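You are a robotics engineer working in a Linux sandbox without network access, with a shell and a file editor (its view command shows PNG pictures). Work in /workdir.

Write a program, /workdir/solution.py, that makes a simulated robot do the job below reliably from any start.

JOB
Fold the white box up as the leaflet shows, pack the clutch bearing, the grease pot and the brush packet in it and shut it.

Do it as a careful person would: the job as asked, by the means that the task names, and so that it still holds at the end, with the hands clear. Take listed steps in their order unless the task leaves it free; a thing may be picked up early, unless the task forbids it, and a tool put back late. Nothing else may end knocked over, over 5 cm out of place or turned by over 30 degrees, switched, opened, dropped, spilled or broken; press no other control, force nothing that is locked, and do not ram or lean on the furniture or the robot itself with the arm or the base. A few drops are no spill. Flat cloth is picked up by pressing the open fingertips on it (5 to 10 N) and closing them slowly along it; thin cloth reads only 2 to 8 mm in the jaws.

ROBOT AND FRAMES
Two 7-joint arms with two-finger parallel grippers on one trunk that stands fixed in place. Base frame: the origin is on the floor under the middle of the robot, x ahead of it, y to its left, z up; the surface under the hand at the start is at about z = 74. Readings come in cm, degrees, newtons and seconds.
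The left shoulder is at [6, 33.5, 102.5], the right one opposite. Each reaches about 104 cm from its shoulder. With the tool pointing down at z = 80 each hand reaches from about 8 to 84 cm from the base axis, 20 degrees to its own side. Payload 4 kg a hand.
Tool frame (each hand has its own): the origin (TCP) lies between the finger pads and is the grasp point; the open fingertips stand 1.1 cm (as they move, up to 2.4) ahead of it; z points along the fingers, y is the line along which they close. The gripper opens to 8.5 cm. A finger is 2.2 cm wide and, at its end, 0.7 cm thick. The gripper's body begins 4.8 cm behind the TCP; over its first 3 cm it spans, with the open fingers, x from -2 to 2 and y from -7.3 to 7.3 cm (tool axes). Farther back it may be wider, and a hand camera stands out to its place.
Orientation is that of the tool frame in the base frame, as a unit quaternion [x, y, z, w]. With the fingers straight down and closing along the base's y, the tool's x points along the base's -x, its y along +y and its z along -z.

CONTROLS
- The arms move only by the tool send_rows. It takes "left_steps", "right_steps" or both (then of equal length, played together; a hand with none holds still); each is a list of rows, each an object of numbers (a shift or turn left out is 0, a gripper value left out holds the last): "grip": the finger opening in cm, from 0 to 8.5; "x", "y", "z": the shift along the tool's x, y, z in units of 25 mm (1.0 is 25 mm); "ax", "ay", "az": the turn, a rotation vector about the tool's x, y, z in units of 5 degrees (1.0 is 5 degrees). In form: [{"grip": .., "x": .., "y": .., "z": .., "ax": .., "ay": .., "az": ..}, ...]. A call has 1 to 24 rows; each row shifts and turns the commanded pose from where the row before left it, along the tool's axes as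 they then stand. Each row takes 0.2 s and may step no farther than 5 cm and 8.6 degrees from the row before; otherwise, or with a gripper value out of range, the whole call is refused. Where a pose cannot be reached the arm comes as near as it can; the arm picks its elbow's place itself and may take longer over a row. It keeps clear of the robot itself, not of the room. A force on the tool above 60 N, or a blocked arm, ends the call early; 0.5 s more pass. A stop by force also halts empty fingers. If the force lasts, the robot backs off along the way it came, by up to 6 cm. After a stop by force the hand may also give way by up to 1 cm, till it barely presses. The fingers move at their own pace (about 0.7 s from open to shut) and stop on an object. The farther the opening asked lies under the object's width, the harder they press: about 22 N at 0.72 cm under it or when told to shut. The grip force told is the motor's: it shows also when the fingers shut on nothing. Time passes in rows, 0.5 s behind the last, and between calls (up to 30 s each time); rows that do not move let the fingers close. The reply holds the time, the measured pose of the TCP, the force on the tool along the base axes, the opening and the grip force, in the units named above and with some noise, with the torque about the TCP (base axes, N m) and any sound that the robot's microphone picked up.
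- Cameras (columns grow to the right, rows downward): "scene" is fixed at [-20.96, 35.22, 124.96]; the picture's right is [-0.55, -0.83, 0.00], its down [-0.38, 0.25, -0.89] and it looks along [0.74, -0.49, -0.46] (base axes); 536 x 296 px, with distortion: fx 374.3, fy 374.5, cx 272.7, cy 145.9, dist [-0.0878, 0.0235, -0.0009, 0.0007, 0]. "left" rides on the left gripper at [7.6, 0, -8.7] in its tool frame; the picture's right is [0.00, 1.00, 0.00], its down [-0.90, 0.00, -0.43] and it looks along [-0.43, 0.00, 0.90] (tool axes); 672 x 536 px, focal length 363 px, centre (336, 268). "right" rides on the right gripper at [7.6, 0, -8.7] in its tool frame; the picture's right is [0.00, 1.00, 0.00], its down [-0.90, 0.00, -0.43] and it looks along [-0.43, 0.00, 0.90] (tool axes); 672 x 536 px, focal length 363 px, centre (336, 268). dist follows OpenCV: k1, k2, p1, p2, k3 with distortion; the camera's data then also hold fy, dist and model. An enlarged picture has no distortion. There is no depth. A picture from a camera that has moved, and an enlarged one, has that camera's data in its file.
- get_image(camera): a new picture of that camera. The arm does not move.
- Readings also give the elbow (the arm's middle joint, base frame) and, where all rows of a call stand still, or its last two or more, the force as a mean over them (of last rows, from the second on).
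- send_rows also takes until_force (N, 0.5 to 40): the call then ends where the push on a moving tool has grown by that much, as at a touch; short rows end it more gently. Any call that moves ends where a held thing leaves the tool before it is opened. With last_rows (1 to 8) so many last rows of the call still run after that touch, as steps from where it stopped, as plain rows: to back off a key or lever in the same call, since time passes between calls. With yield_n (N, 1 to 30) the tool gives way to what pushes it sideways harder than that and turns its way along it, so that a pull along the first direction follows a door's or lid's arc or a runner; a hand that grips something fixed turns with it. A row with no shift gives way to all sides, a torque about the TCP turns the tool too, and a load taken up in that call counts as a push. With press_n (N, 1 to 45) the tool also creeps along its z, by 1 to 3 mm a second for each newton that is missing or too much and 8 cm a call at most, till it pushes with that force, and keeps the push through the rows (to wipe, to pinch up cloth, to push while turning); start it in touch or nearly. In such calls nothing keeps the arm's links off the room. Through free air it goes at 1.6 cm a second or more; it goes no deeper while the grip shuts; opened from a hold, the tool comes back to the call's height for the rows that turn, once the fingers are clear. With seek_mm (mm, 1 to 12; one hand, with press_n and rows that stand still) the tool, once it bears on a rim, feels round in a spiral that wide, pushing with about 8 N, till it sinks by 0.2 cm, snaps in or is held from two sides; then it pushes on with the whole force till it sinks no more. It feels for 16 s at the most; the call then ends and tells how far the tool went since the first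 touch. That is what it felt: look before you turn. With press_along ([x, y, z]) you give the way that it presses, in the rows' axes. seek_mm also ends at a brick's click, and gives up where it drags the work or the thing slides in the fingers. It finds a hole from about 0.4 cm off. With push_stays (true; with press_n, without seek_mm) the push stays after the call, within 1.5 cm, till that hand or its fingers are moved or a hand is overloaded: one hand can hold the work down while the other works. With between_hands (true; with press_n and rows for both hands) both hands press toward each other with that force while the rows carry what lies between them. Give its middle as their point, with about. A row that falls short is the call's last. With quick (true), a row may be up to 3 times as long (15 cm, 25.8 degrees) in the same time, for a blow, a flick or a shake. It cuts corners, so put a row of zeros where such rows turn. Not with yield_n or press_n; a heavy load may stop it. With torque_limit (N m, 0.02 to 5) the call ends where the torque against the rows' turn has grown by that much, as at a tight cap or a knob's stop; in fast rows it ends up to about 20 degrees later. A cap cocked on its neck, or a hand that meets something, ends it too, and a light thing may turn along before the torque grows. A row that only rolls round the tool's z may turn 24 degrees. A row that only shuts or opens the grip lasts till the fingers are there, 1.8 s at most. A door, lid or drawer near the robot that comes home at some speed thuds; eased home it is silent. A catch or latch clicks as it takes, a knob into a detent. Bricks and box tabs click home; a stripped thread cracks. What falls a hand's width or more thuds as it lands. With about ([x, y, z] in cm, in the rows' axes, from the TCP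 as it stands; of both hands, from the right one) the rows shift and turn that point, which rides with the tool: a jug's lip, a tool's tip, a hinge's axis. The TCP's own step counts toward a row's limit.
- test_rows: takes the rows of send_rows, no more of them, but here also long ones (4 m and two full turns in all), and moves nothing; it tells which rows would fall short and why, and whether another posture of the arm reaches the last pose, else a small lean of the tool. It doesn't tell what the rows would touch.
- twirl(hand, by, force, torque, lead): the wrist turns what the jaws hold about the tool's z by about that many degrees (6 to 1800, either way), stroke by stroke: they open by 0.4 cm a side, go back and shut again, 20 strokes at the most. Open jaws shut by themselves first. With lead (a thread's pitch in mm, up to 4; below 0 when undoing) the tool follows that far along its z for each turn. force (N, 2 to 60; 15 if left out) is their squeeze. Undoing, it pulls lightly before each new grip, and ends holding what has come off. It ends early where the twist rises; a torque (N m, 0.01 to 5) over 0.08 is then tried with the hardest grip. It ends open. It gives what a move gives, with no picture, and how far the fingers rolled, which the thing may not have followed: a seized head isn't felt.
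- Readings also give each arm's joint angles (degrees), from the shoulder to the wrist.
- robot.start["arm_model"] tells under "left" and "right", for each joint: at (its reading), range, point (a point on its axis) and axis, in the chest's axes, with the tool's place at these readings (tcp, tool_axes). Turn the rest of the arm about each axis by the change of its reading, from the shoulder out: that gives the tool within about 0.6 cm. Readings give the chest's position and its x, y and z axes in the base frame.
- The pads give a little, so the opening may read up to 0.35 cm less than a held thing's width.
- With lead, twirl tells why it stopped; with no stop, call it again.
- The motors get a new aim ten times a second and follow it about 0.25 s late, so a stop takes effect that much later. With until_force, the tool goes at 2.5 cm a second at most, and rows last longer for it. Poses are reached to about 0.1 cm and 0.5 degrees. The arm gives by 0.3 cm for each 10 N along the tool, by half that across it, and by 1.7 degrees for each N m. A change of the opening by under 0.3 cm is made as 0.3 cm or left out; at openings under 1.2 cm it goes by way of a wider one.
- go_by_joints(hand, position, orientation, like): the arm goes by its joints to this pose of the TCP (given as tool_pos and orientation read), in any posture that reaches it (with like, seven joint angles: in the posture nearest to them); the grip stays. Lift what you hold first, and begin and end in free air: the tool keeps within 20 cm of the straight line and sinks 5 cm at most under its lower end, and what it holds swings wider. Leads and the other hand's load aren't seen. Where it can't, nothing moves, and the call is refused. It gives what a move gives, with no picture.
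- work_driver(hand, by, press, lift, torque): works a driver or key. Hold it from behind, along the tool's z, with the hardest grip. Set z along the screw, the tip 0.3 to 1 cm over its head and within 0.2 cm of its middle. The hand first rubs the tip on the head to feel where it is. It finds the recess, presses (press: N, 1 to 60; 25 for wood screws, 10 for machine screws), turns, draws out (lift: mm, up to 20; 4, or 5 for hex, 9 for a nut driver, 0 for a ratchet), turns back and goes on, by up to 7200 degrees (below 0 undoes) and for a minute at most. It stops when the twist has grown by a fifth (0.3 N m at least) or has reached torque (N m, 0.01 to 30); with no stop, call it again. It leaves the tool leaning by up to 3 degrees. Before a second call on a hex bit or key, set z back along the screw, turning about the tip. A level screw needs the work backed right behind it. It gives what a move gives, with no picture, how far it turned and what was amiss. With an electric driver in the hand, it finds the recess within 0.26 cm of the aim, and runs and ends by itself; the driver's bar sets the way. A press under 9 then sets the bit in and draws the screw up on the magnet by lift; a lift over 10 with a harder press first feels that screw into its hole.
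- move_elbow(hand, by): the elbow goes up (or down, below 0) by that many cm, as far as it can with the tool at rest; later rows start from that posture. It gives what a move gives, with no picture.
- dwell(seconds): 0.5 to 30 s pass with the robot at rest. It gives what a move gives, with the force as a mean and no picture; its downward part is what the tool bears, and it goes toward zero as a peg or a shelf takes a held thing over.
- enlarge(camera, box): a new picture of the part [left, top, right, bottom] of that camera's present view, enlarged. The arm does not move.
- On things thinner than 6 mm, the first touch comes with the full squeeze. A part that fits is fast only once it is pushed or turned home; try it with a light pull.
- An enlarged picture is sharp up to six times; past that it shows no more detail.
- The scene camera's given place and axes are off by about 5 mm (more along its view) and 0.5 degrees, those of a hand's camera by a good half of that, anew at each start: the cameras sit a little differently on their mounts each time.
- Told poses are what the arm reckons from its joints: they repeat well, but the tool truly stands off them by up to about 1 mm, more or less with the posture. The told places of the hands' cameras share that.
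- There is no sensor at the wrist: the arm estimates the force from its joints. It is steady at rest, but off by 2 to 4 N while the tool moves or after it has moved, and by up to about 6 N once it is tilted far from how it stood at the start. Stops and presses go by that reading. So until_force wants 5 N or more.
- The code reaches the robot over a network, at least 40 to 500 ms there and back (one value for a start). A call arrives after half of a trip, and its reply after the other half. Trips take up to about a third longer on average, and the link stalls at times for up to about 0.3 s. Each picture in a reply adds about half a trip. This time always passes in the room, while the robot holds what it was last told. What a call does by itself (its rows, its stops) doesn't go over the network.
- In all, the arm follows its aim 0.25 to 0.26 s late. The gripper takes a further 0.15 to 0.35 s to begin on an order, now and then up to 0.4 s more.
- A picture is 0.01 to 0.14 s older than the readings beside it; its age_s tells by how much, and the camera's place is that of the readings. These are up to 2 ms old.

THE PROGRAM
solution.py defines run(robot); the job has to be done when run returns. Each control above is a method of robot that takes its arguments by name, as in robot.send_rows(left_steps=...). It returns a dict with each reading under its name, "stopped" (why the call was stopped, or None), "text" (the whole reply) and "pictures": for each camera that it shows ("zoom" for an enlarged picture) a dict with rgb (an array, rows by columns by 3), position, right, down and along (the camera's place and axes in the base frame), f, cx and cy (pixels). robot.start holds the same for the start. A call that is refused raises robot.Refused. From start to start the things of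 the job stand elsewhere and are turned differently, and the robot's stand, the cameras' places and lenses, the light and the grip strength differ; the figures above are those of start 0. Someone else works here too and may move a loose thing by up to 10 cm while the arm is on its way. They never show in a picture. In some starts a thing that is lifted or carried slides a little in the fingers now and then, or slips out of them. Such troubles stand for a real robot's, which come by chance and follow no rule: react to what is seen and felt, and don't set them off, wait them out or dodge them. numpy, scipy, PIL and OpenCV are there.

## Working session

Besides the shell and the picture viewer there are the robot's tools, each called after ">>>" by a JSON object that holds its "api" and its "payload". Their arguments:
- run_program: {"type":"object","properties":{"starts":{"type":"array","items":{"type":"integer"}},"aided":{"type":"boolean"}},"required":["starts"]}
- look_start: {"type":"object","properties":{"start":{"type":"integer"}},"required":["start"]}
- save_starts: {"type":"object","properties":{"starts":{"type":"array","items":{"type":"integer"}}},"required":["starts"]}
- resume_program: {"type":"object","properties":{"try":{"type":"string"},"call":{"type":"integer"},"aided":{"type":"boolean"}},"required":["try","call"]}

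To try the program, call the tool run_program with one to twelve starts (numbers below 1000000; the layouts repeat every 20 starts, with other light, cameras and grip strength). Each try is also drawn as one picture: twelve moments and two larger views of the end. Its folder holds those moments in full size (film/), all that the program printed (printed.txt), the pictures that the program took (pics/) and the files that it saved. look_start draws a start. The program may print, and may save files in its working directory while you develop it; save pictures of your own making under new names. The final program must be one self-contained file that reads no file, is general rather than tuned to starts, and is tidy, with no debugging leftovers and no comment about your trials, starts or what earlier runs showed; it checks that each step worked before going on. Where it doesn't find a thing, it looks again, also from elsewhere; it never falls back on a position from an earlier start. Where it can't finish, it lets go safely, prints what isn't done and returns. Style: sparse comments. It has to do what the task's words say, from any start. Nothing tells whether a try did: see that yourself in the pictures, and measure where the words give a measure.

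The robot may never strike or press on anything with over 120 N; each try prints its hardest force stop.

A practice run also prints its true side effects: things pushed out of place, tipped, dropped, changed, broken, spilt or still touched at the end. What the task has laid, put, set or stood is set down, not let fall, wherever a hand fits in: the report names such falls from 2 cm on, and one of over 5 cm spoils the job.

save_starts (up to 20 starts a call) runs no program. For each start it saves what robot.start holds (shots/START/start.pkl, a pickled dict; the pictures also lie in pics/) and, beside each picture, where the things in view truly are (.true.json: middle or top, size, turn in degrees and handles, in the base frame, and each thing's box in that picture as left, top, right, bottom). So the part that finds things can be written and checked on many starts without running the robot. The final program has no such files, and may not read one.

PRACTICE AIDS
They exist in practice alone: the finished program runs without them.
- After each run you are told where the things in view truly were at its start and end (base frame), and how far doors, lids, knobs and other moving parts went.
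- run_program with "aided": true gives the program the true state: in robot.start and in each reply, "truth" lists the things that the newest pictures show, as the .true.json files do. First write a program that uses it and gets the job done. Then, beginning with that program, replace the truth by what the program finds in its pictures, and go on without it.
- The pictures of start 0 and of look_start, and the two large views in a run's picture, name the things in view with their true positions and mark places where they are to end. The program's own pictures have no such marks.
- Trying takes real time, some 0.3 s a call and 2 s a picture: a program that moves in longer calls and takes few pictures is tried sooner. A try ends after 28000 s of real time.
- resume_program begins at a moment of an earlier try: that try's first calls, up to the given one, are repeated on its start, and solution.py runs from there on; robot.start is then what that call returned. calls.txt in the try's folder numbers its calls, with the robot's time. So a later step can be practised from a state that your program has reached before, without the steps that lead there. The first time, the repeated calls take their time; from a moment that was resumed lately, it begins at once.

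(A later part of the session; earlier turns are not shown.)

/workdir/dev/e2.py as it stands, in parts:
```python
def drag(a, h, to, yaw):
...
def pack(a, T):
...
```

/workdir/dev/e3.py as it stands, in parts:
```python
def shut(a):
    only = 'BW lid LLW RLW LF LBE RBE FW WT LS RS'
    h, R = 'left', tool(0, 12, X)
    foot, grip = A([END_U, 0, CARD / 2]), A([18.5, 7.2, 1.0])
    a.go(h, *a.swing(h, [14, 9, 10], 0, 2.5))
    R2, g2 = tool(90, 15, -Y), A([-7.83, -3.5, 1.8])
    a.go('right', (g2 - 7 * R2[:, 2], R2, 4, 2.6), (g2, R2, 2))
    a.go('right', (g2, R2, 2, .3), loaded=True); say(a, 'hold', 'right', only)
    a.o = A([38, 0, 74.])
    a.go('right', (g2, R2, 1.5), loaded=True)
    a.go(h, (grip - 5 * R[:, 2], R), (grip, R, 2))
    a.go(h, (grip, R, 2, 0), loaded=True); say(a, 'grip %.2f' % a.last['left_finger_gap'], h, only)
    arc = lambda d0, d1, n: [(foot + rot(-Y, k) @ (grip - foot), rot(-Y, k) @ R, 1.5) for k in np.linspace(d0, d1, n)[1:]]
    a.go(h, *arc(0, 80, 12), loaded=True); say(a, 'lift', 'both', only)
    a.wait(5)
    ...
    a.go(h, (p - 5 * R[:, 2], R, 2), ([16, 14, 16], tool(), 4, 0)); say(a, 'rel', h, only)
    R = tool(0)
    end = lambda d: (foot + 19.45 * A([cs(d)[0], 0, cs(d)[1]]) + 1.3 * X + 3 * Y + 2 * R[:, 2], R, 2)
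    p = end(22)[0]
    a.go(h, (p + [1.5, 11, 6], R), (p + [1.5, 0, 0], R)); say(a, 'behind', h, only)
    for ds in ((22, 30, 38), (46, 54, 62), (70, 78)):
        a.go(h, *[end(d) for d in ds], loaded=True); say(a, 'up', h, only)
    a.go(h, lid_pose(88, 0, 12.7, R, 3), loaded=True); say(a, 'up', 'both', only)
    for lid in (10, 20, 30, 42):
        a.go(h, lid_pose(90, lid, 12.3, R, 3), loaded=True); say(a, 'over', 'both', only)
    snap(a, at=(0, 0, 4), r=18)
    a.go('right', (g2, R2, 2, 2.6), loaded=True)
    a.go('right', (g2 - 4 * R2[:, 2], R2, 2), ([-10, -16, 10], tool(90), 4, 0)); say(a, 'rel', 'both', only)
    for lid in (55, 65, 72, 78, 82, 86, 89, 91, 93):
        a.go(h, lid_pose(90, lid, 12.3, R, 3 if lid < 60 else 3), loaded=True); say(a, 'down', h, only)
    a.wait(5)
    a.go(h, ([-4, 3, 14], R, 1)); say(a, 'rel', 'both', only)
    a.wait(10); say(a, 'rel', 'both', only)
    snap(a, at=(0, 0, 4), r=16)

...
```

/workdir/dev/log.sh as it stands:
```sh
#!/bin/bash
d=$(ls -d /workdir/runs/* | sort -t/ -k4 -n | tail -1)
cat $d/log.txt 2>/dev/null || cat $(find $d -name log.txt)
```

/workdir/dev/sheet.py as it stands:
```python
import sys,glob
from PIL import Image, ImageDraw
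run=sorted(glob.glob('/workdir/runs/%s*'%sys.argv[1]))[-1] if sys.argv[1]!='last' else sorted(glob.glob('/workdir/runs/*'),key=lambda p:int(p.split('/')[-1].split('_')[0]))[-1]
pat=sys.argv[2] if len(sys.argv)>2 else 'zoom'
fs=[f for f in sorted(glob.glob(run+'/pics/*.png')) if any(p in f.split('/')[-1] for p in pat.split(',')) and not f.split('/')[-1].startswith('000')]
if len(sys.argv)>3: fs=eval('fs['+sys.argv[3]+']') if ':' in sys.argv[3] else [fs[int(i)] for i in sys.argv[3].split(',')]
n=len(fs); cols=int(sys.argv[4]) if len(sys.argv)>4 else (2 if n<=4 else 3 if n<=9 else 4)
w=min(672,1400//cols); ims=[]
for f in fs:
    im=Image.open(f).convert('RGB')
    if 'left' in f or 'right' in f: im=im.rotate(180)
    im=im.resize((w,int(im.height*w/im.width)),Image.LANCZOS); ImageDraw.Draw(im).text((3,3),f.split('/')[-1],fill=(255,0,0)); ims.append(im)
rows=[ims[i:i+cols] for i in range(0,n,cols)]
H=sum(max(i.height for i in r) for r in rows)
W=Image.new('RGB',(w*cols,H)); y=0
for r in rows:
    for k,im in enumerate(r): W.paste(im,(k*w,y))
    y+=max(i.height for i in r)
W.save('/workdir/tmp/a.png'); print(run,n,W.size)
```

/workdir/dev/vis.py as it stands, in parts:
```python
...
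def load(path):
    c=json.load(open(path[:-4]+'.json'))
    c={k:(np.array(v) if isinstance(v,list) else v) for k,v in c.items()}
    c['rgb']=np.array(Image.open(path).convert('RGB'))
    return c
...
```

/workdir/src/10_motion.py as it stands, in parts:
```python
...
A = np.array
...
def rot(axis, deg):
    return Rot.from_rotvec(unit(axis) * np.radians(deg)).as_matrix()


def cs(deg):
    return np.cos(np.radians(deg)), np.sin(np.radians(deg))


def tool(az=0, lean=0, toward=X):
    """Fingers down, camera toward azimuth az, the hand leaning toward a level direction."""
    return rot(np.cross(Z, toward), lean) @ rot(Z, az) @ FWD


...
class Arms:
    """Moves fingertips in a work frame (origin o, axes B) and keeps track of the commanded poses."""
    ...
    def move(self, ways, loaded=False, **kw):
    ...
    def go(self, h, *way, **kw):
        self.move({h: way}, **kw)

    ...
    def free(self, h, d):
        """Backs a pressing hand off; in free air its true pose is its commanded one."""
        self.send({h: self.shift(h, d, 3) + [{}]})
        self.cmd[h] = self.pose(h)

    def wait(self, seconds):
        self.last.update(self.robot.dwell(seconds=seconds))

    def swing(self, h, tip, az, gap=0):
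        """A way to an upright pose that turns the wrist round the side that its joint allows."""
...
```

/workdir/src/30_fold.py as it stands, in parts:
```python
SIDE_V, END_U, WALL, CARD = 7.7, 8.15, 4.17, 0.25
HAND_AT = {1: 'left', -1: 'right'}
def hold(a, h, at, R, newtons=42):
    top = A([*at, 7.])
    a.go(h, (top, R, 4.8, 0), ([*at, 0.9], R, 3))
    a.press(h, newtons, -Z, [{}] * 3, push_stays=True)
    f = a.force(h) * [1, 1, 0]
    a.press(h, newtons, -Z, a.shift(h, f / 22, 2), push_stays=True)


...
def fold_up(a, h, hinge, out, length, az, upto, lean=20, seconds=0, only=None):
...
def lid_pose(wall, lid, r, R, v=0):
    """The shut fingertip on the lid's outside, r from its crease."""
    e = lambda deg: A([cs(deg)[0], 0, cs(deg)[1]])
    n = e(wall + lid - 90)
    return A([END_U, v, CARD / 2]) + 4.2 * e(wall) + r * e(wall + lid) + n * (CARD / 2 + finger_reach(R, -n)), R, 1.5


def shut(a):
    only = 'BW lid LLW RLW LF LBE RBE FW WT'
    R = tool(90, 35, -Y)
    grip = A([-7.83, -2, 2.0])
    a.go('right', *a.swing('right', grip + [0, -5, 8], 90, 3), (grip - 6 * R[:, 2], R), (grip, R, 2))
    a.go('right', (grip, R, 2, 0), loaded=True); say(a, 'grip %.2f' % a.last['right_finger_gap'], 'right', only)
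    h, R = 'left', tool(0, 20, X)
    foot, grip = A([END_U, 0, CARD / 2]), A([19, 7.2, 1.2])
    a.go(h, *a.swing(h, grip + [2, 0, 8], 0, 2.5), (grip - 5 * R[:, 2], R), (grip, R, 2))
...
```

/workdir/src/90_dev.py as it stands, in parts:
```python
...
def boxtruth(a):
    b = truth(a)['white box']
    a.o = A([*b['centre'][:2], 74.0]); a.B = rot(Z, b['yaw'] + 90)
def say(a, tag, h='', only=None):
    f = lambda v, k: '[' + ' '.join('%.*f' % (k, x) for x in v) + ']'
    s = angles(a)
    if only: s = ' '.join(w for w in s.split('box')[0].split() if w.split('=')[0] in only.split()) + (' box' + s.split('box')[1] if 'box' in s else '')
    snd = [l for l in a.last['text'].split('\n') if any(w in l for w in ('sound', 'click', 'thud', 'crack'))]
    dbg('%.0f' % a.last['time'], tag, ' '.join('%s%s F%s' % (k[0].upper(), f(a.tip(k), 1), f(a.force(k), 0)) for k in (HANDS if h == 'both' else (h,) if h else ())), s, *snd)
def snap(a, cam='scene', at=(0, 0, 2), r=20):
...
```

```bash
cd /workdir && sh dev/log.sh; python3 dev/sheet.py last zoom -2:
```

```text
524 hold R[-7.9 -3.4 1.8] F[-1 -1 -1] FW=90 LBE=80 LLW=94 LS=89 RBE=81 RS=89 WT=83 box[-0.1  0. ]-90
529 grip 0.28 L[18.5 7.2 1.0] F[-1 0 -1] FW=90 LBE=80 LLW=90 LS=89 LF=104 RS=89 WT=83 box[0. 0.]-90
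533 lift L[9.1 7.1 10.5] F[3 1 -1] R[-7.9 -3.5 1.8] F[-4 -3 -0] BW=78 FW=90 LBE=88 LLW=90 LS=89 lid=2 LF=104 RS=89 WT=83 box[-0.1  0. ]-90
541 back L[15.3 7.2 7.7] F[1 1 1] R[-7.8 -3.5 1.9] F[-2 -3 -0] BW=42 FW=90 LBE=84 LLW=90 LS=89 LF=104 RS=89 WT=83 box[ 0.  -0.1]-90
542 open L[15.3 7.1 7.7] F[1 1 -1] BW=35 FW=90 LBE=83 LLW=90 LS=89 LF=104 RS=89 WT=83 box[0. 0.]-90
544 rel L[15.9 13.9 16.1] F[-0 3 -2] BW=35 FW=90 LLW=90 LS=89 LF=104 RBE=83 RS=89 WT=83 box[ 0.  -0.1]-90
547 behind L[29.0 3.1 5.5] F[0 1 -0] FW=90 LLW=90 LS=89 LF=104 RBE=83 RLW=96 RS=89 WT=83 box[0. 0.]-90
549 up L[24.8 3.0 10.1] F[2 1 0] FW=90 LLW=90 LS=89 LF=104 RBE=84 RLW=96 RS=89 WT=83 box[0. 0.]-90
551 up L[18.6 3.0 15.3] F[1 1 1] FW=90 LLW=90 LS=89 lid=4 LF=104 RBE=87 RLW=96 RS=89 WT=83 box[0. 0.]-90
552 up L[13.5 2.9 17.2] F[0 1 -1] FW=90 LLW=90 LS=89 lid=7 LF=104 RBE=88 RLW=96 RS=89 WT=83 box[0. 0.]-90
554 up L[10.0 3.0 17.0] F[1 2 -1] R[-7.8 -3.5 1.8] F[-2 -2 -0] FW=90 LLW=90 LS=89 lid=8 LF=104 RBE=89 RLW=96 RS=89 WT=83 box[0. 0.]-90
555 over L[7.2 2.9 16.7] F[2 1 -1] R[-7.8 -3.5 1.8] F[-2 -2 -1] FW=90 LLW=90 LS=89 lid=9 LF=104 RBE=90 RLW=96 RS=89 WT=83 box[0. 0.]-90
556 over L[5.1 2.9 16.3] F[2 1 -1] R[-7.9 -3.5 1.8] F[-3 -2 -0] FW=90 LLW=90 LS=89 lid=19 LF=104 RBE=90 RLW=96 RS=89 WT=83 box[-0.1  0. ]-90
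557 over L[2.9 2.9 15.6] F[1 1 0] R[-7.9 -3.5 1.8] F[-3 -2 -0] FW=90 LLW=90 LS=89 lid=29 LF=104 RBE=90 RLW=96 RS=89 WT=83 box[0. 0.]-90
558 over L[0.7 3.0 14.3] F[3 0 1] R[-7.9 -3.5 1.8] F[-3 -2 -0] FW=90 LLW=90 LS=89 lid=40 LF=104 RBE=90 RLW=96 RS=89 WT=83 box[-0.1  0. ]-90
561 rel L[0.6 2.9 14.1] F[1 2 -1] R[-10.0 -15.9 10.1] F[0 -1 0] BW=90 FW=89 LBE=90 LLW=90 LS=89 lid=33 LF=84 RLW=91 WT=83 box[-1.2 -0.9]-70
562 down L[-1.5 2.9 12.0] F[1 1 0] BW=91 FW=89 LBE=90 LLW=90 LS=89 lid=47 LF=84 RLW=91 WT=83 box[-1.2 -0.9]-70
563 down L[-2.8 2.9 10.1] F[2 0 -1] BW=91 FW=89 LBE=90 LLW=90 LS=89 lid=58 LF=84 RLW=91 WT=83 box[-1.2 -0.9]-70
564 down L[-3.5 3.0 8.7] F[1 0 1] BW=91 FW=89 LBE=90 LLW=90 LS=89 lid=67 LF=84 RLW=91 WT=83 box[-1.2 -0.9]-70
565 down L[-3.8 2.9 7.3] F[-0 1 -0] BW=91 FW=89 LBE=90 LLW=90 LS=89 lid=74 LF=84 RLW=91 WT=83 box[-1.2 -0.9]-70
566 down L[-3.9 2.9 6.8] F[2 2 10] BW=91 FW=89 LBE=90 LLW=90 LS=89 lid=76 LF=84 RLW=91 WT=83 box[-1.2 -0.9]-70
566 down L[-3.8 3.0 6.8] F[4 6 30] BW=88 FW=89 LBE=89 LLW=90 LS=89 lid=79 LF=80 RLW=91 WT=83 box[-1.2 -0.9]-70
567 down L[-4.2 2.8 5.0] F[-1 1 8] BW=90 FW=89 LBE=90 LLW=90 LS=89 lid=87 LF=29 RLW=91 WT=83 box[-1.3 -0.9]-70
568 down L[-4.2 2.9 4.7] F[-1 1 10] BW=90 FW=89 LBE=90 LLW=90 LS=89 lid=88 LF=9 RLW=91 WT=83 box[-1.3 -0.9]-70
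569 down L[-4.2 2.9 4.6] F[-1 3 18] BW=90 FW=89 LBE=90 LLW=90 LS=89 lid=89 LF=-6 RLW=91 WT=83 box[-1.3 -0.9]-70
577 rel L[-4.1 2.9 14.1] F[1 1 1] R[-10.0 -15.9 10.1] F[0 -1 1] FW=89 LBE=88 LLW=90 LS=89 lid=63 LF=-9 RLW=91 RS=89 WT=83 box[-1.3 -0.9]-70
588 rel L[-4.1 2.9 14.1] F[1 1 1] R[-10.0 -15.9 10.1] F[0 -1 1] FW=89 LBE=88 LLW=90 LS=89 lid=63 LF=-9 RLW=91 RS=89 WT=83 box[-1.3 -0.9]-70
/workdir/runs/031_start14 2 (1344, 368)
```

View /workdir/tmp/a.png

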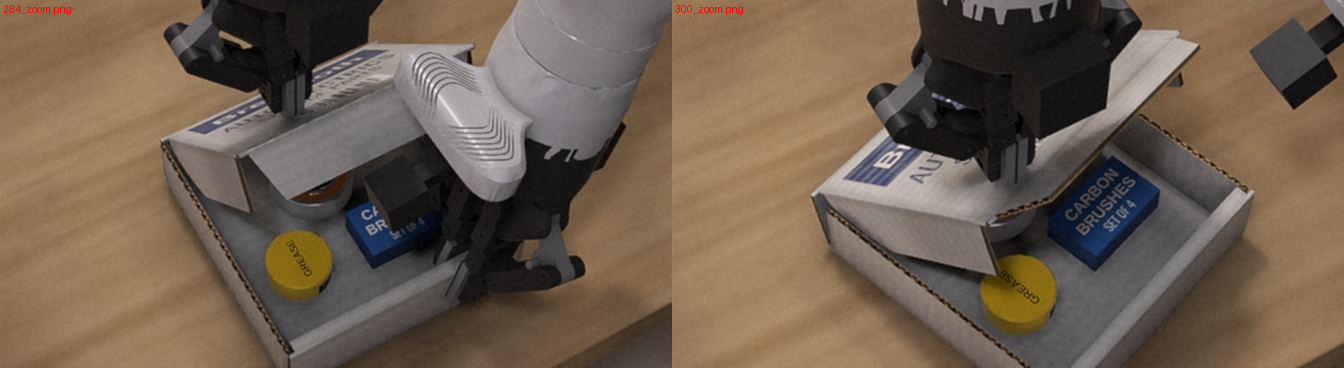

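```bash
cd /workdir && python3 - <<'E'
s=open('dev/e3.py').read()
s=s.replace("R2, g2 = tool(90, 15, -Y), A([-7.83, -3.5, 1.8])","R2, g2 = tool(-90, 10, -Y), A([-7.83, -4, 2.2])")
s=s.replace("a.go('right', (g2 - 7 * R2[:, 2], R2, 4, 2.6), (g2, R2, 2))","a.go('right', *a.swing('right', [-8, -8, 12], -90, 2.6), (g2 - 5 * R2[:, 2], R2, 4, 2.6), (g2, R2, 2))")
s=s.replace("for lid in (10, 20, 30, 42):","for lid in (10, 20, 32):")
s=s.replace("(g2 - 4 * R2[:, 2], R2, 2), ([-10, -16, 10], tool(90), 4, 0))","(g2 - 3 * R2[:, 2], R2, 2), ([-11, -16, 6], tool(-90), 4, 2.6))")
s=s.replace("for lid in (55, 65,","for lid in (42, 55, 65,")
s=s.replace("a.go(h, ([-4, 3, 14], R, 1))","a.go(h, ([-4, 3, 6], R, .3)); say(a, 'rel', 'both', only)\n    a.go(h, ([-2, 3, 20], R, 1))")
open('dev/e3.py','w').write(s)
E
cat src/10_motion.py src/30_fold.py src/90_dev.py dev/e3.py > solution.py
```

```text
(no output)
```

>>> {"api": "resume_program", "payload": {"try": "029_start14", "call": 214, "aided": true}}

```text
start 14: the program ran to its end; ended at 595 s after 38 calls; force stops 0; side effects: none; picture: runs/032_start14/film.png
truly, at the start (base frame, cm): white box middle [46.1, 0.1, 74.1], turned -92.0 degrees; clutch bearing middle [38.1, 23.7, 74.9], turned -54.0 degrees; white box inside top [46.3, 0.1, 74.3], turned -92.0 degrees; grease pot middle [46.5, 22.3, 74.9], turned 89.0 degrees; brush packet middle [57.1, 21.8, 74.9], turned 11.0 degrees; white box right side middle [45.8, -9.7, 74.1], turned to 0.0 degrees (shut 90.0, open 0.0); white box right front ear middle [35.4, -9.4, 74.1], turned to -0.0 degrees (shut 90.0, open 0.0); red t-shirt middle [64.1, 52.9, 79.3], its own corners (two of the hem, then the upper outer ends) [[73.6, 50.2, 74.2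], [68.7, 52.0, 74.1], [73.9, 61.1, 75.3], [71.9, 57.7, 74.4]], the middle of its top edge [61.6, 52.7, 83.3], 11% lying open; white box right back ear middle [56.0, -10.0, 74.1], turned to 0.0 degrees (shut 90.0, open 0.0); white box left side middle [46.4, 9.8, 74.1], turned to 0.0 degrees (shut 90.0, open 0.0); white box left back ear middle [56.6, 9.5, 74.1], turned to 0.0 degrees (shut 90.0, open 0.0); white box front wall middle [35.8, 0.4, 74.1], turned to -0.0 degrees (shut 90.0, open 0.0); white box wall top middle [33.4, 0.4, 74.1], turned to 0.0 degrees (shut 90.0, open 0.0); white box back wall middle [56.4, -0.2, 74.1], turned to -0.0 degrees (shut 90.0, open 0.0); white box left front ear middle [35.9, 10.1, 74.1], turned to -0.0 degrees (shut 90.0, open 0.0); white box inner wall middle [31.0, 0.5, 74.1], turned to 0.0 degrees (shut 90.0, open 0.0)
truly, at the end (base frame, cm): white box middle [37.6, -0.1, 74.1], turned -87.0 degrees; clutch bearing middle [40.8, 0.0, 75.2], turned -141.0 degrees; white box inside top [37.8, -0.1, 74.3], turned -87.0 degrees; grease pot middle [35.5, 3.5, 75.2], turned 1.0 degrees; brush packet middle [35.6, -3.3, 75.2], turned -87.0 degrees; white box lid flap middle [42.6, 0.1, 91.3], turned to 103.3 degrees (shut 90.0, open 0.0); white box right front ear middle [30.0, -5.5, 76.3], turned to 89.5 degrees (shut 90.0, open 0.0); white box right side middle [38.0, -7.8, 76.3], turned to 89.3 degrees (shut 90.0, open 0.0); white box left lid wing middle [44.2, 7.4, 84.6], turned to 90.1 degrees (shut 90.0, open 0.0); white box lid middle [46.2, 0.3, 84.8], turned to 54.8 degrees (shut 90.0, open 0.0); white box wall top middle [29.8, -0.5, 78.4], turned to 82.4 degrees (shut 90.0, open 0.0); white box front wall middle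 [29.4, -0.5, 76.3], turned to 89.3 degrees (shut 90.0, open 0.0); white box inner wall middle [30.1, -0.5, 76.4], turned to 96.5 degrees (shut 90.0, open 0.0); white box right lid wing middle [45.0, -6.8, 84.6], turned to 95.5 degrees (shut 90.0, open 0.0); white box left side middle [37.2, 7.5, 76.3], turned to 89.3 degrees (shut 90.0, open 0.0); white box left back ear middle [45.3, 5.6, 76.3], turned to 86.2 degrees (shut 90.0, open 0.0)
truly, parts that move: white box right side turns from 90 (shut) to 0 (open) degrees: 0 at the start, 0 to 89.3 on the way, 89.3 at the end; white box right front ear turns from 90 (shut) to 0 (open) degrees: -0 at the start, -0 to 89.6 on the way, 89.5 at the end; white box right back ear turns from 90 (shut) to 0 (open) degrees: 0 at the start, 0 to 90.1 on the way, 90 at the end; white box left side turns from 90 (shut) to 0 (open) degrees: 0 at the start, 0 to 89.3 on the way, 89.3 at the end; white box left back ear turns from 90 (shut) to 0 (open) degrees: 0 at the start, 0 to 90.1 on the way, 86.2 at the end; white box front wall turns from 90 (shut) to 0 (open) degrees: -0 at the start, -0 to 89.8 on the way, 89.3 at the end; white box wall top turns from 90 (shut) to 0 (open) degrees: 0 at the start, 0 to 83.1 on the way, 82.4 at the end; white box back wall turns from 90 (shut) to 0 (open) degrees: -0 at the start, -0 to 90.6 on the way, 90.6 at the end
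```

```bash
cd /workdir && sh dev/log.sh | tail -20; python3 dev/sheet.py last zoom -2:
```

```text
556 up L[18.6 3.0 15.4] F[1 1 -0] FW=90 LLW=90 LS=89 lid=4 LF=104 RBE=87 RLW=96 RS=89 WT=82 box[0. 0.]-90
557 up L[13.5 3.0 17.2] F[0 1 -0] FW=90 LLW=90 LS=89 lid=7 LF=104 RBE=88 RLW=96 RS=89 WT=82 box[0. 0.]-90
558 up L[10.0 3.0 17.0] F[1 0 -2] R[-7.9 -4.0 2.3] F[-1 -2 0] FW=90 LLW=90 LS=89 lid=8 LF=104 RBE=89 RLW=96 RS=89 WT=82 box[0. 0.]-90
559 over L[7.2 2.9 16.7] F[1 2 -0] R[-7.9 -4.0 2.3] F[-1 -2 -0] FW=90 LLW=90 LS=89 lid=9 LF=104 RBE=90 RLW=96 RS=89 WT=82 box[0. 0.]-90
560 over L[5.0 3.0 16.4] F[2 2 -1] R[-7.9 -4.0 2.3] F[-2 -2 0] FW=90 LLW=90 LS=89 lid=19 LF=104 RBE=90 RLW=96 RS=89 WT=82 box[0. 0.]-90
561 over L[2.5 3.0 15.5] F[1 2 1] R[-7.9 -4.0 2.3] F[-2 -2 0] FW=90 LLW=90 LS=89 lid=31 LF=104 RBE=90 RLW=96 RS=89 WT=82 box[0. 0.]-90
564 rel L[2.5 2.9 15.3] F[1 2 -2] R[-11.0 -15.9 6.1] F[0 -1 -1] BW=91 FW=89 LBE=90 LLW=90 LS=89 lid=29 LF=104 RLW=96 RS=89 WT=82 box[-0.3 -0.1]-87
565 down L[0.7 2.9 14.2] F[1 1 0] BW=91 FW=89 LBE=90 LLW=90 LS=89 lid=39 LF=104 RLW=96 RS=89 WT=82 box[-0.4 -0.1]-87
566 down L[-1.5 3.0 12.0] F[1 0 -0] FW=89 LBE=90 LLW=90 LS=89 lid=53 LF=104 RLW=96 RS=89 WT=82 box[-0.4 -0.1]-87
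567 down L[-2.8 2.9 10.1] F[2 1 1] BW=91 FW=89 LBE=90 LLW=90 LS=89 lid=63 LF=104 RLW=96 WT=82 box[-0.4 -0.1]-87
568 down L[-3.4 2.9 8.7] F[1 0 0] FW=89 LBE=90 LLW=90 LS=89 lid=70 LF=104 RLW=96 RS=89 WT=82 box[-0.4 -0.1]-87
569 down L[-3.9 3.0 7.3] F[1 1 0] FW=89 LBE=90 LLW=90 LS=89 lid=77 LF=104 RLW=96 RS=89 WT=82 box[-0.4 -0.1]-87
570 down L[-4.1 3.0 6.4] F[1 1 0] FW=89 LBE=90 LLW=90 LS=89 lid=81 LF=103 RLW=96 RS=89 WT=82 box[-0.4 -0.1]-87
571 down L[-4.1 2.9 5.5] F[-0 2 -1] FW=89 LBE=90 LLW=90 LS=89 lid=85 LF=103 RLW=96 RS=89 WT=82 box[-0.4 -0.1]-87
571 down L[-4.2 2.9 4.8] F[0 2 -0] FW=89 LBE=90 LLW=90 LS=89 lid=88 LF=103 RLW=96 RS=89 WT=82 box[-0.4 -0.1]-87
572 down L[-4.2 2.9 4.4] F[0 1 1] FW=89 LBE=90 LLW=90 LS=89 lid=90 LF=103 RLW=96 RS=89 WT=82 box[-0.4 -0.1]-87
573 down L[-4.2 2.9 4.0] F[0 1 2] FW=89 LBE=90 LLW=90 LS=89 lid=92 LF=103 RLW=96 RS=89 WT=82 box[-0.4 -0.1]-87
581 rel L[-4.0 2.9 6.1] F[0 0 -0] R[-11.0 -15.9 6.1] F[-0 -1 -0] FW=89 LBE=89 LLW=90 LS=89 lid=86 LF=103 RLW=96 RS=89 WT=82 box[-0.4 -0.1]-87
584 rel L[-2.0 2.9 20.1] F[-1 -0 -0] R[-11.0 -15.9 6.1] F[0 -1 -1] FW=89 LBE=86 LLW=90 LS=89 lid=55 LF=103 RLW=96 RS=89 WT=82 box[-0.4 -0.1]-87
595 rel L[-2.0 2.9 20.1] F[-1 0 -0] R[-11.0 -15.9 6.1] F[-0 -1 -0] FW=89 LBE=86 LLW=90 LS=89 lid=55 LF=103 RLW=96 RS=89 WT=82 box[-0.4 -0.1]-87
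/workdir/runs/032_start14 2 (1344, 368)
```

View /workdir/tmp/a.png

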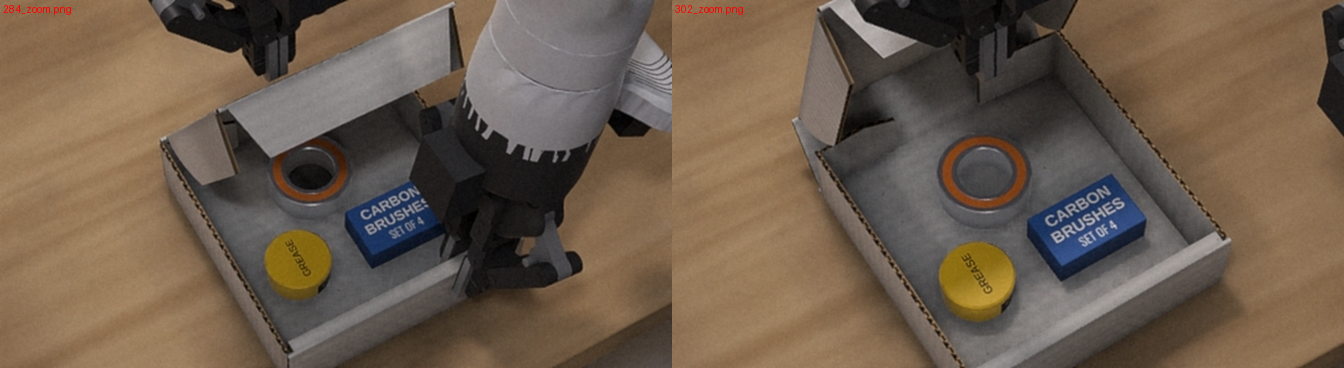

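```bash
cd /workdir && ls runs/026_start14 runs/025_start14; head -8 runs/026_start14/log.txt | cut -c1-200; tail -12 runs/025_start14/log.txt | cut -c1-200; sed -n 112,122p runs/025_start14/calls.txt
```

```text
runs/025_start14:
calls.txt
film
film.png
log.txt
pics
printed.txt
solution.py

runs/026_start14:
calls.txt
film
film.png
log.txt
pics
printed.txt
solution.py
   z0 0.03 in [ 20.06 -10.91   0.05] [ -1.72 -18.56   5.2 ]
252 arc L[20.1 2.5 0.2] F[-9 7 41] R[20.1 -9.4 2.9] F[-2 -9 5] RLW=55 box[0. 0.]-92
254 rel R[20.0 -11.8 0.6] F[0 -3 0] RLW=24 box[0. 0.]-92
258 over R[20.1 -5.4 1.7] F[-1 -6 3] RLW=142 box[0. 0.]-92
260 rel R[19.9 -10.6 8.0] F[-0 -1 -1] RLW=64 box[0. 0.]-92
  ! off right 0.66 [5.8, 47.0, -15.9, 97.7, -13.9, 30.9, -6.4] 
right lid wing 150 0 0.2 max 144.3 144.3 [-0.43 -5.52  1.2 ] [-0.43 -5.52  1.2 ] set 36.8 36.2
  ! off right 0.65 [6.6, 48.1, -16.1, 97.6, -14.3, 29.4, -6.5] 
259 rel R[20.0 -10.6 8.0] F[1 -2 -1] RLW=3 box[0. 0.]-92
   z0 -0.02 in [19.99 11.   -0.01] [-1.85 14.37  3.7 ]
277 arc L[20.0 8.7 2.9] F[0 2 -0] R[20.0 -2.3 0.3] F[-9 -7 41] LLW=6 box[0. 0.]-91
279 rel L[20.0 11.9 0.6] F[1 2 -2] LLW=6 box[0. 0.]-91
282 over L[20.0 5.0 1.2] F[2 1 0] LLW=6 box[0. 0.]-91
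286 rel L[20.1 10.7 7.8] F[2 1 -2] LLW=6 box[0. 0.]-91
   z0 -0.04 in [31.47 -0.02  0.42] [16.79 -2.42  0.  ]
305 arc L[29.2 -0.0 3.0] F[0 1 -1] R[17.1 0.4 0.3] F[-10 -7 42] LF=21 box[0. 0.]-92
307 rel L[32.4 0.0 0.3] F[0 1 -0] LF=21 box[0. 0.]-92
310 over L[25.1 0.0 1.7] F[-7 4 6] LF=152 box[0. 0.]-92
313 rel L[31.2 0.1 8.1] F[-1 1 0] LF=61 box[0.1 0. ]-92
317 end  FW=89 IW=96 LBE=80 LLW=6 LF=61 RBE=82 RLW=3 RS=89 WT=82 box[-0.1 -0.2]-92
112 233.0 s send_rows
113 234.4 s send_rows
114 234.5 s enlarge
115 237.3 s send_rows
116 238.9 s send_rows
117 240.1 s send_rows
118 241.1 s send_rows
119 243.4 s send_rows
120 245.8 s send_rows
121 247.6 s send_rows
122 251.6 s send_rows
```

```bash
cd /workdir && sed -n '/^def run/,$p' runs/026_start14/solution.py; grep -n "def fold_up" -A14 runs/026_start14/solution.py | head -20
```

```text
def run(robot):
    a = Arms(robot); a.o = A([33.4, 2.8, 74]); a.B = rot(Z, -1.8); a.gap = dict(left=0, right=0)
    a.sc = __import__('pickle').load(open('/workdir/shots/14/start.pkl', 'rb'))['pictures']['scene']
    hold(a, 'left', (20, 2.5), tool(0, 15, Y))
    fold_up(a, 'right', (20, -7.2), -Y, 3.45, 0, 150, only='RLW lid BW')
    series(a, 'right', (20, -7.2), -Y, 3.45, 0, 20, 'right lid wing', [(150, 0, .2), (150, 3, 1), (150, 3, .2), (150, 15, 1), (170, 0, 1), (170, 5, 1)])
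    a.free('left', 3 * Z)
    a.go('left', ([20, 3.5, 9], tool(0, 15, Y)), ([20, 14, 9], tool()))
    hold(a, 'right', (20, -2.), tool(0, 12, -Y)); boxtruth(a)
    fold_up(a, 'left', (20, 7.2), Y, 3.45, 0, 172, only='LLW lid BW', seconds=5)
    a.free('right', 3 * Z)
    a.go('right', ([20, -3, 9], tool(0, 12, -Y)), ([14, -2, 9], tool(-45, 20, -X - Y)))
    a.go('left', *a.swing('left', [33, 3, 9], -90))
    hold(a, 'right', (17, 0), tool(-45, 20, -X - Y)); boxtruth(a)
    fold_up(a, 'left', (27.6, 0), X, 3.52, -90, 175, lean=8, only='LF lid BW', seconds=5)
    series(a, 'left', (27.6, 0), X, 3.52, -90, 8, 'lid flap', [(175, 15, 1), (182, 5, 1)])
    a.free('right', 3 * Z)
    a.go('right', ([14, -2, 10], tool(-45, 20, -X - Y)), ([5, -18, 14], tool()))
    snap(a, at=(12, 0, 0), r=22); say(a, 'end')
270:def fold_up(a, h, hinge, out, length, az, upto, lean=20, seconds=0, only=None):
271-    at = lambda r, z: A([*hinge, z]) + out * r
272-    lift_edge(a, h, hinge, out, length, az, upto=72, preload=2.0); say(a, 'arc', 'both', only)
273-    R = tool(az, lean, out)
274-    a.go(h, (at(length - .3, length + 1.8), tool(az), 2), (at(length + 2, 3), R), (at(length + 1.2, .6 * lean / 20 + .05 * (20 - lean) / 5), R)); say(a, 'rel', h, only)
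275-    way = [behind(hinge, out, length - 1, d, R) for d in np.linspace(60, upto, 9)]
276-    a.go(h, (at(length - .4, .7), R, .8), *way, loaded=True); say(a, 'over', h, only)
277-    if seconds:
278-        a.wait(seconds)
279-    a.go(h, *way[-2::-2], (at(length, 3.5), R, 1.5), (at(length, 8), R, 4.8)); say(a, 'rel', h, only)
280-
281-import builtins
282-_log = open('log.txt', 'w', buffering=1)
283-np.set_printoptions(precision=2, suppress=True, linewidth=200)
284-def dbg(*a): builtins.print(*a, file=_log)
```

```bash
cd /workdir && python3 - <<'E'
s=open('src/30_fold.py').read()
s=s.replace("""    a.go(h, *way[-2::-2], (at(length, 3.5), R, 1.5), (at(length, 8), R, 4.8)); say(a, 'rel', h, only)""",
"""    a.go(h, *way[-2::-2][:2], (at(length + .5, length + .8), R, 1.5), (at(length, 8), R, 4.8)); say(a, 'rel', h, only)""")
s=s[:s.index('def shut(a)')]
open('src/30_fold.py','w').write(s)
s=open('dev/e2.py').read()
open('dev/e2.py','w').write(s[:s.index('def run')])
E
cat > dev/e4.py <<'E'
def wings(a):
    hold(a, 'left', (20, 2.5), tool(0, 15, Y))
    fold_up(a, 'right', (20, -7.2), -Y, 3.45, 0, 105, only='RLW lid BW', seconds=2)
    a.free('left', 3 * Z)
    a.go('left', ([20, 3.5, 9], tool(0, 15, Y)), ([20, 14, 9], tool()))
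    hold(a, 'right', (20, -2.), tool(0, 12, -Y)); boxtruth(a)
    fold_up(a, 'left', (20, 7.2), Y, 3.45, 0, 105, only='LLW lid BW', seconds=2)
    a.free('right', 3 * Z)
    a.go('right', ([20, -3, 9], tool(0, 12, -Y)), ([14, -2, 9], tool(-45, 20, -X - Y)))
    a.go('left', *a.swing('left', [33, 3, 9], -90))
    hold(a, 'right', (17, 0), tool(-45, 20, -X - Y)); boxtruth(a)
    fold_up(a, 'left', (27.6, 0), X, 3.52, -90, 169, lean=8, only='LF lid BW', seconds=5)
    a.free('right', 3 * Z)
    a.go('right', ([14, -2, 10], tool(-45, 20, -X - Y)), ([5, -18, 14], tool()))
    a.go('left', *a.swing('left', [12, 22, 14], 0))
    say(a, 'end')

def straddle(s, lid, r, roll, gap=3.5, w=4.6, wall=90):
    e = lambda deg: A([cs(deg)[0], 0, cs(deg)[1]])
    n = e(wall + lid - 90)
    R = rot(Y, min(20, 180 - wall - lid)) @ tool(0, roll, s * Y)
    on = A([END_U, s * w, CARD / 2]) + 4.2 * e(wall) + r * e(wall + lid) + n * (CARD / 2 + 1.1 * abs(R[:, 0] @ n))
    return on - s * R[:, 1] * gap / 2, R, 1.5, gap

def shut(a):
    only = 'BW lid LLW RLW LF FW LS RS'
    h, R = 'left', tool(0, 12, X)
    foot, grip = A([END_U, 0, CARD / 2]), A([18.5, 7.2, 1.0])
    a.go(h, *a.swing(h, [14, 9, 10], 0, 4.5))
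    R2, g2 = tool(-90, 10, -Y), A([-7.83, -4, 2.2])
    a.go('right', *a.swing('right', [-8, -8, 12], -90, 2.6), (g2 - 5 * R2[:, 2], R2, 4, 2.6), (g2, R2, 2))
    a.go('right', (g2, R2, 2, .3), loaded=True); say(a, 'hold', 'right', only)
    a.go(h, (grip + Y - 5 * R[:, 2], R), (grip + Y, R, 2), (grip, R, .5))
    a.go(h, (grip, R, 2, 0), loaded=True); say(a, 'grip %.2f' % a.last['left_finger_gap'], h, only)
    arc = lambda d0, d1, n: [(foot + rot(-Y, k) @ (grip - foot), rot(-Y, k) @ R, 1.5) for k in np.linspace(d0, d1, n)[1:]]
    a.go(h, *arc(0, 80, 12), loaded=True); say(a, 'lift', 'both', only)
    a.wait(3)
    back = arc(80, 42, 6)
    a.go(h, *back, loaded=True); say(a, 'back', 'both', only)
    a.go(h, (*back[-1], 5), loaded=True); say(a, 'open', h, only)
    p, R, _ = back[-1]
    a.go(h, (p - 5 * R[:, 2], R, 2), ([16, 16, 16], tool(), 4, 0)); say(a, 'rel', h, only)
    R = tool(0)
    end = lambda d: (foot + 19.45 * A([cs(d)[0], 0, cs(d)[1]]) + 1.3 * X + 4.2 * Y + 2 * R[:, 2], R, 2)
    p = end(22)[0]
    a.go(h, (p + [1.5, 11, 6], R), (p + [1.5, 0, 0], R)); say(a, 'behind', h, only)
    a.go(h, *[end(d) for d in range(22, 79, 8)], *[lid_pose(90, lid, 12.3, R, 4.2) for lid in (0, 10, 20, 32)], loaded=True); say(a, 'up', 'both', only)
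    a.go(h, straddle(1, 32, 12, 0), loaded=True); say(a, 'strad', 'both', only)
    a.go('right', (g2, R2, 2, 2.6), loaded=True)
    a.go('right', (g2 - 3 * R2[:, 2], R2, 2), ([-11, -16, 6], tool(-90), 4, 2.6)); say(a, 'rel', 'both', only)
    p, R, *_ = straddle(-1, 32, 12, 10)
    a.go('right', *a.swing('right', [0, -20, 14], 0, 3.5), (p + [2, -10, 3], R), (p + [1, 0, 1], R)); say(a, 'near', 'both', only)
    for lid, roll in ((34, 15), (38, 30), (42, 44), (50, 44), (58, 44), (64, 44), (68, 44), (72, 10)):
        a.move({HAND_AT[s]: [straddle(s, lid, 12, roll)] for s in (1, -1)}, loaded=True); say(a, 'down', 'both', only)
        if lid in (42, 64): snap(a, at=(0, 0, 6), r=18)
    p, R, *_ = straddle(-1, 72, 12, 10)
    a.go('right', (p + 3 * Z, R), (p + [0, -14, 6], tool(), 4, 0))
    for lid in (76, 80, 84, 88, 90, 91):
        a.go(h, straddle(1, lid, 12, 0), loaded=True); say(a, 'down', h, only)
    a.wait(10)
    a.go(h, ([-4, 6, 6], tool(), .3)); say(a, 'rel', 'both', only)
    a.go(h, ([-2, 12, 20], tool(), 2))
    for _ in range(3):
        a.wait(10); say(a, 'rel', '', only)
    snap(a, at=(0, 0, 4), r=16)

def run(robot):
    a = Arms(robot); a.o = A([33.4, 2.8, 74]); a.B = rot(Z, -1.8); a.gap = dict(left=0, right=0)
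    a.sc = __import__('pickle').load(open('/workdir/shots/14/start.pkl', 'rb'))['pictures']['scene']
    T = {t['name']: t for t in __import__('json').load(open('/workdir/shots/14/pics/000_scene.true.json'))['things']}
    wings(a); boxtruth(a)
    drag(a, 'right', (38, 0), 0)
    a.go('right', ([-8, -14, 12], tool(90), 4, 0))
    pack(a, T)
    shut(a)
E
cat src/10_motion.py src/30_fold.py src/90_dev.py dev/e2.py dev/e4.py > solution.py
```

```text
(no output)
```

>>> {"api": "resume_program", "payload": {"try": "025_start14", "call": 115, "aided": true}}

```text
start 14: the program ran to its end; ended at 493 s after 103 calls; force stops 0; side effects: none; picture: runs/033_start14/film.png
truly, at the start (base frame, cm): white box middle [46.1, 0.1, 74.1], turned -92.0 degrees; clutch bearing middle [38.1, 23.7, 74.9], turned -54.0 degrees; white box inside top [46.3, 0.1, 74.3], turned -92.0 degrees; grease pot middle [46.5, 22.3, 74.9], turned 89.0 degrees; brush packet middle [57.1, 21.8, 74.9], turned 11.0 degrees; white box right side middle [45.8, -9.7, 74.1], turned to 0.0 degrees (shut 90.0, open 0.0); white box right front ear middle [35.4, -9.4, 74.1], turned to -0.0 degrees (shut 90.0, open 0.0); red t-shirt middle [64.1, 52.9, 79.3], its own corners (two of the hem, then the upper outer ends) [[73.6, 50.2, 74.2], [68.7, 52.0, 74.1], [73.9, 61.1, 75.3], [71.9, 57.7, 74.4]], the middle of its top edge [61.6, 52.7, 83.3], 11% lying open; white box right back ear middle [56.0, -10.0, 74.1], turned to 0.0 degrees (shut 90.0, open 0.0); white box left side middle [46.4, 9.8, 74.1], turned to 0.0 degrees (shut 90.0, open 0.0); white box left back ear middle [56.6, 9.5, 74.1], turned to 0.0 degrees (shut 90.0, open 0.0); white box front wall middle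 [35.8, 0.4, 74.1], turned to -0.0 degrees (shut 90.0, open 0.0); white box wall top middle [33.4, 0.4, 74.1], turned to 0.0 degrees (shut 90.0, open 0.0); white box back wall middle [56.4, -0.2, 74.1], turned to -0.0 degrees (shut 90.0, open 0.0); white box left front ear middle [35.9, 10.1, 74.1], turned to -0.0 degrees (shut 90.0, open 0.0); white box inner wall middle [31.0, 0.5, 74.1], turned to 0.0 degrees (shut 90.0, open 0.0)
truly, at the end (base frame, cm): white box middle [35.8, 0.0, 74.1], turned -91.0 degrees; clutch bearing middle [39.3, 0.1, 75.2], turned -142.0 degrees; white box inside top [36.0, 0.0, 74.3], turned -91.0 degrees; grease pot middle [34.0, 3.9, 75.2], turned -2.0 degrees; brush packet middle [33.7, -2.8, 75.2], turned -91.0 degrees; white box lid flap middle [40.9, -0.1, 91.5], turned to 98.8 degrees (shut 90.0, open 0.0); white box left lid wing middle [44.6, 8.6, 85.1], turned to 0.7 degrees (shut 90.0, open 0.0); white box right lid wing middle [44.4, -8.9, 85.1], turned to -2.9 degrees (shut 90.0, open 0.0); white box right side middle [35.7, -7.7, 76.3], turned to 88.8 degrees (shut 90.0, open 0.0); white box lid middle [44.5, -0.2, 84.8], turned to 54.2 degrees (shut 90.0, open 0.0); white box left side middle [36.0, 7.7, 76.3], turned to 88.6 degrees (shut 90.0, open 0.0); white box right back ear middle [43.7, -5.5, 76.3], turned to 85.8 degrees (shut 90.0, open 0.0); white box left back ear middle [43.9, 5.2, 76.3], turned to 85.7 degrees (shut 90.0, open 0.0); white box wall top middle [28.0, 0.1, 78.4], turned to 82.1 degrees (shut 90.0, open 0.0); white box inner wall middle [28.4, 0.1, 76.4], turned to 96.9 degrees (shut 90.0, open 0.0); white box front wall middle [27.6, 0.1, 76.3], turned to 89.4 degrees (shut 90.0, open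 0.0)
truly, parts that move: white box right side turns from 90 (shut) to 0 (open) degrees: 0 at the start, 0 to 88.8 on the way, 88.8 at the end; white box right front ear turns from 90 (shut) to 0 (open) degrees: -0 at the start, -0 to -0 on the way, -0 at the end; white box right back ear turns from 90 (shut) to 0 (open) degrees: 0 at the start, 0 to 107.8 on the way, 85.8 at the end; white box left side turns from 90 (shut) to 0 (open) degrees: 0 at the start, 0 to 88.7 on the way, 88.6 at the end; white box left back ear turns from 90 (shut) to 0 (open) degrees: 0 at the start, 0 to 107.6 on the way, 85.7 at the end; white box front wall turns from 90 (shut) to 0 (open) degrees: -0 at the start, -0 to 90 on the way, 89.4 at the end; white box wall top turns from 90 (shut) to 0 (open) degrees: 0 at the start, 0 to 83 on the way, 82.1 at the end; white box back wall turns from 90 (shut) to 0 (open) degrees: -0 at the start, -0.1 to 90.7 on the way, 89.8 at the end
```

```bash
cd /workdir && sh dev/log.sh | grep -v "packed\|down L.*FW=89 box"; python3 dev/sheet.py last zoom -3:
```

```text
   z0 0.03 in [ 20.06 -10.91   0.05] [ -1.72 -18.56   5.2 ]
252 arc L[20.1 2.5 0.2] F[-9 7 41] R[20.1 -9.4 2.9] F[-2 -9 5] RLW=55 box[0. 0.]-92
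254 rel R[20.0 -11.8 0.6] F[0 -3 0] RLW=24 box[0. 0.]-92
258 over R[20.1 -7.6 2.8] F[-0 -7 3] RLW=92 box[0. 0.]-92
262 rel R[20.0 -10.6 8.0] F[-0 -1 -1] RLW=50 box[0. 0.]-92
   z0 -0.01 in [20.04 10.88 -0.02] [-2.03 19.07  4.  ]
281 arc L[20.0 8.7 2.7] F[0 1 0] R[20.0 -2.4 0.3] F[-9 -7 40] LLW=20 box[0. 0.]-91
283 rel L[20.1 11.8 0.6] F[1 1 -1] LLW=20 box[0. 0.]-91
286 over L[20.1 7.7 2.7] F[0 6 -0] LLW=90 box[0. 0.]-91
290 rel L[20.0 10.7 8.0] F[1 1 -2] LLW=49 box[0. 0.]-91
   z0 -0.04 in [31.33  0.07  0.65] [21.79 -2.24  0.7 ]
310 arc L[29.4 0.1 3.2] F[6 1 2] R[17.2 0.4 0.3] F[-10 -9 42] LF=65 box[0. 0.]-92
313 rel L[32.3 -0.0 0.3] F[0 1 -0] LF=29 box[0. 0.]-92
316 over L[25.3 0.0 0.8] F[1 1 3] LF=167 box[0. 0.]-92
324 rel L[31.1 -0.0 8.0] F[1 1 1] LF=99 box[-0.   0.1]-92
332 end  FW=89 IW=96 LBE=80 LLW=49 LS=89 RBE=82 RLW=50 RS=89 WT=82 box[-0.1 -0.1]-92
336 grip 0.95 R[-7.8 0.1 1.5] F[-1 -2 1] FW=90 box[0. 0.]-92
341 dragged R[-7.8 0.1 8.5] F[0 -1 -2] FW=89 box[0. 0.]-90
347 grip 5.15 L[0.2 23.6 0.2] F[1 2 -2] FW=89 box[0. 0.]-90
359 grip 3.95 L[8.5 22.4 0.3] F[1 1 -1] FW=89 box[0. 0.]-90
371 grip 3.35 L[19.2 21.8 0.4] F[-0 1 1] FW=89 box[0. 0.]-90
391 hold R[-7.8 -3.9 2.0] F[0 -2 0] FW=90 LLW=49 LS=89 RS=89 box[ 0.1 -0.1]-90
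395 grip 0.33 L[18.6 6.9 1.5] F[-0 -1 6] FW=90 LLW=89 LS=89 LF=99 RS=89 box[ 0.1 -0.1]-91
400 lift L[9.1 7.2 10.6] F[4 3 -0] R[-7.9 -3.9 2.0] F[-1 -2 1] BW=72 FW=90 LLW=89 LS=89 lid=7 LF=99 RS=89 box[0. 0.]-90
406 back L[15.2 7.2 7.8] F[3 2 2] R[-7.8 -3.9 2.0] F[-1 -2 1] BW=36 FW=90 LLW=89 LS=89 lid=5 LF=99 RS=89 box[0.1 0. ]-90
407 open L[15.3 7.2 7.7] F[1 0 -1] BW=31 FW=90 LLW=51 LS=89 LF=99 RS=89 box[0.1 0. ]-90
410 rel L[16.1 16.0 16.0] F[0 1 -1] BW=31 FW=90 LLW=51 LS=89 LF=99 RS=89 box[0.1 0. ]-90
413 behind L[29.0 4.2 5.4] F[-0 0 1] FW=90 LLW=51 LS=89 LF=99 RLW=50 RS=89 box[0.1 0. ]-90
419 up L[2.6 4.3 15.3] F[1 1 0] R[-7.8 -3.9 2.0] F[-0 -1 1] FW=90 LLW=51 LS=89 lid=31 LF=99 RLW=50 RS=89 box[0.1 0. ]-90
420 strad L[2.5 6.4 14.9] F[-0 0 1] R[-7.8 -3.9 2.0] F[-0 -1 1] FW=90 LLW=51 LS=89 lid=32 LF=99 RLW=50 RS=89 box[0.1 0. ]-90
423 rel L[2.5 6.4 14.9] F[0 0 0] R[-11.0 -15.9 5.9] F[-1 -0 -0] BW=91 FW=89 LLW=51 LS=89 lid=32 LF=99 RLW=50 RS=89 box[0. 0.]-90
428 near L[2.5 6.4 14.9] F[-1 0 -0] R[3.3 -6.4 15.5] F[1 -3 -1] BW=91 LLW=51 LS=89 lid=31 LF=99 RLW=50 RS=89 box[0. 0.]-89
430 down L[2.0 6.3 14.3] F[1 1 -1] R[1.9 -6.4 14.1] F[1 -4 0] BW=91 LLW=51 LS=89 lid=34 LF=99 RLW=50 RS=89 box[-0.1  0. ]-89
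431 down L[1.1 6.3 13.4] F[2 3 -0] R[1.0 -6.1 13.2] F[-1 -6 -2] BW=91 LLW=52 LS=89 lid=41 LF=99 RLW=52 RS=89 box[-0.2  0.2]-90
432 down L[0.4 6.4 12.8] F[3 10 6] R[0.3 -6.3 12.6] F[2 -14 6] BW=90 LLW=53 LS=88 lid=48 LF=99 RLW=54 RS=88 box[-0.3  0.1]-90
434 down L[-0.9 6.9 11.3] F[4 21 1] R[-0.9 -6.8 11.1] F[0 -23 2] BW=91 LLW=49 LS=88 lid=49 LF=99 RLW=49 RS=88 box[-0.9  0.2]-90
436 down L[-2.2 6.2 9.9] F[2 9 2] R[-2.3 -6.0 9.7] F[1 -9 2] LLW=38 LS=88 lid=54 LF=99 RLW=38 RS=88 box[-2.   0.1]-91
436 down L[-2.8 6.0 8.7] F[2 5 1] R[-2.9 -5.9 8.6] F[1 -7 1] LLW=28 LS=88 lid=60 LF=99 RLW=28 RS=88 box[-2.   0.1]-91
437 down L[-3.3 5.9 7.9] F[3 0 1] R[-3.4 -5.8 7.7] F[2 -3 -0] LLW=13 LS=88 lid=70 LF=99 RLW=13 RS=88 box[-2.   0.1]-91
439 down L[-3.3 6.4 7.8] F[1 0 -1] R[-3.3 -6.3 7.7] F[2 -3 1] LLW=12 LS=88 lid=71 LF=99 RLW=12 RS=88 box[-2.1  0.1]-91
  ! off right 0.3 [26.7, 12.7, 3.8, 123.2, -1.7, 44.2, -22.3] 
442 down L[-3.4 6.4 7.5] F[-0 2 2] BW=91 FW=89 LLW=11 LS=88 lid=73 LF=99 RLW=11 box[-2.1  0. ]-91
443 down L[-3.5 6.4 6.6] F[3 1 2] BW=91 FW=89 LLW=4 LS=88 lid=78 LF=99 RLW=4 box[-2.1  0. ]-91
444 down L[-3.7 6.4 5.8] F[1 1 4] BW=91 FW=89 LLW=-5 LS=88 lid=83 LF=99 RS=88 box[-2.2  0. ]-91
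445 down L[-3.8 6.3 5.1] F[-1 1 6] BW=91 FW=89 LLW=-15 LS=88 lid=88 LF=99 RS=88 box[-2.2  0. ]-91
445 down L[-3.8 6.4 4.9] F[0 1 8] BW=90 FW=89 LLW=-16 LS=88 lid=90 LF=99 RS=89 box[-2.2  0. ]-91
446 down L[-3.8 6.4 4.8] F[-0 3 15] BW=90 FW=89 LLW=-16 LS=88 lid=90 LF=99 RS=89 box[-2.2  0. ]-91
458 rel L[-4.0 6.1 5.9] F[-0 1 -0] R[-3.5 -20.3 13.6] F[-0 -0 1] BW=90 FW=89 LLW=-8 LS=89 lid=84 LF=99 RS=89 box[-2.2  0. ]-91
471 rel  LS=89 lid=54 LF=99 RLW=-3 RS=89 box[-2.2  0. ]-91
482 rel  LS=89 lid=54 LF=99 RLW=-3 RS=89 box[-2.2  0. ]-91
492 rel  LS=89 lid=54 LF=99 RLW=-3 RS=89 box[-2.2  0. ]-91
/workdir/runs/033_start14 3 (1344, 736)
```

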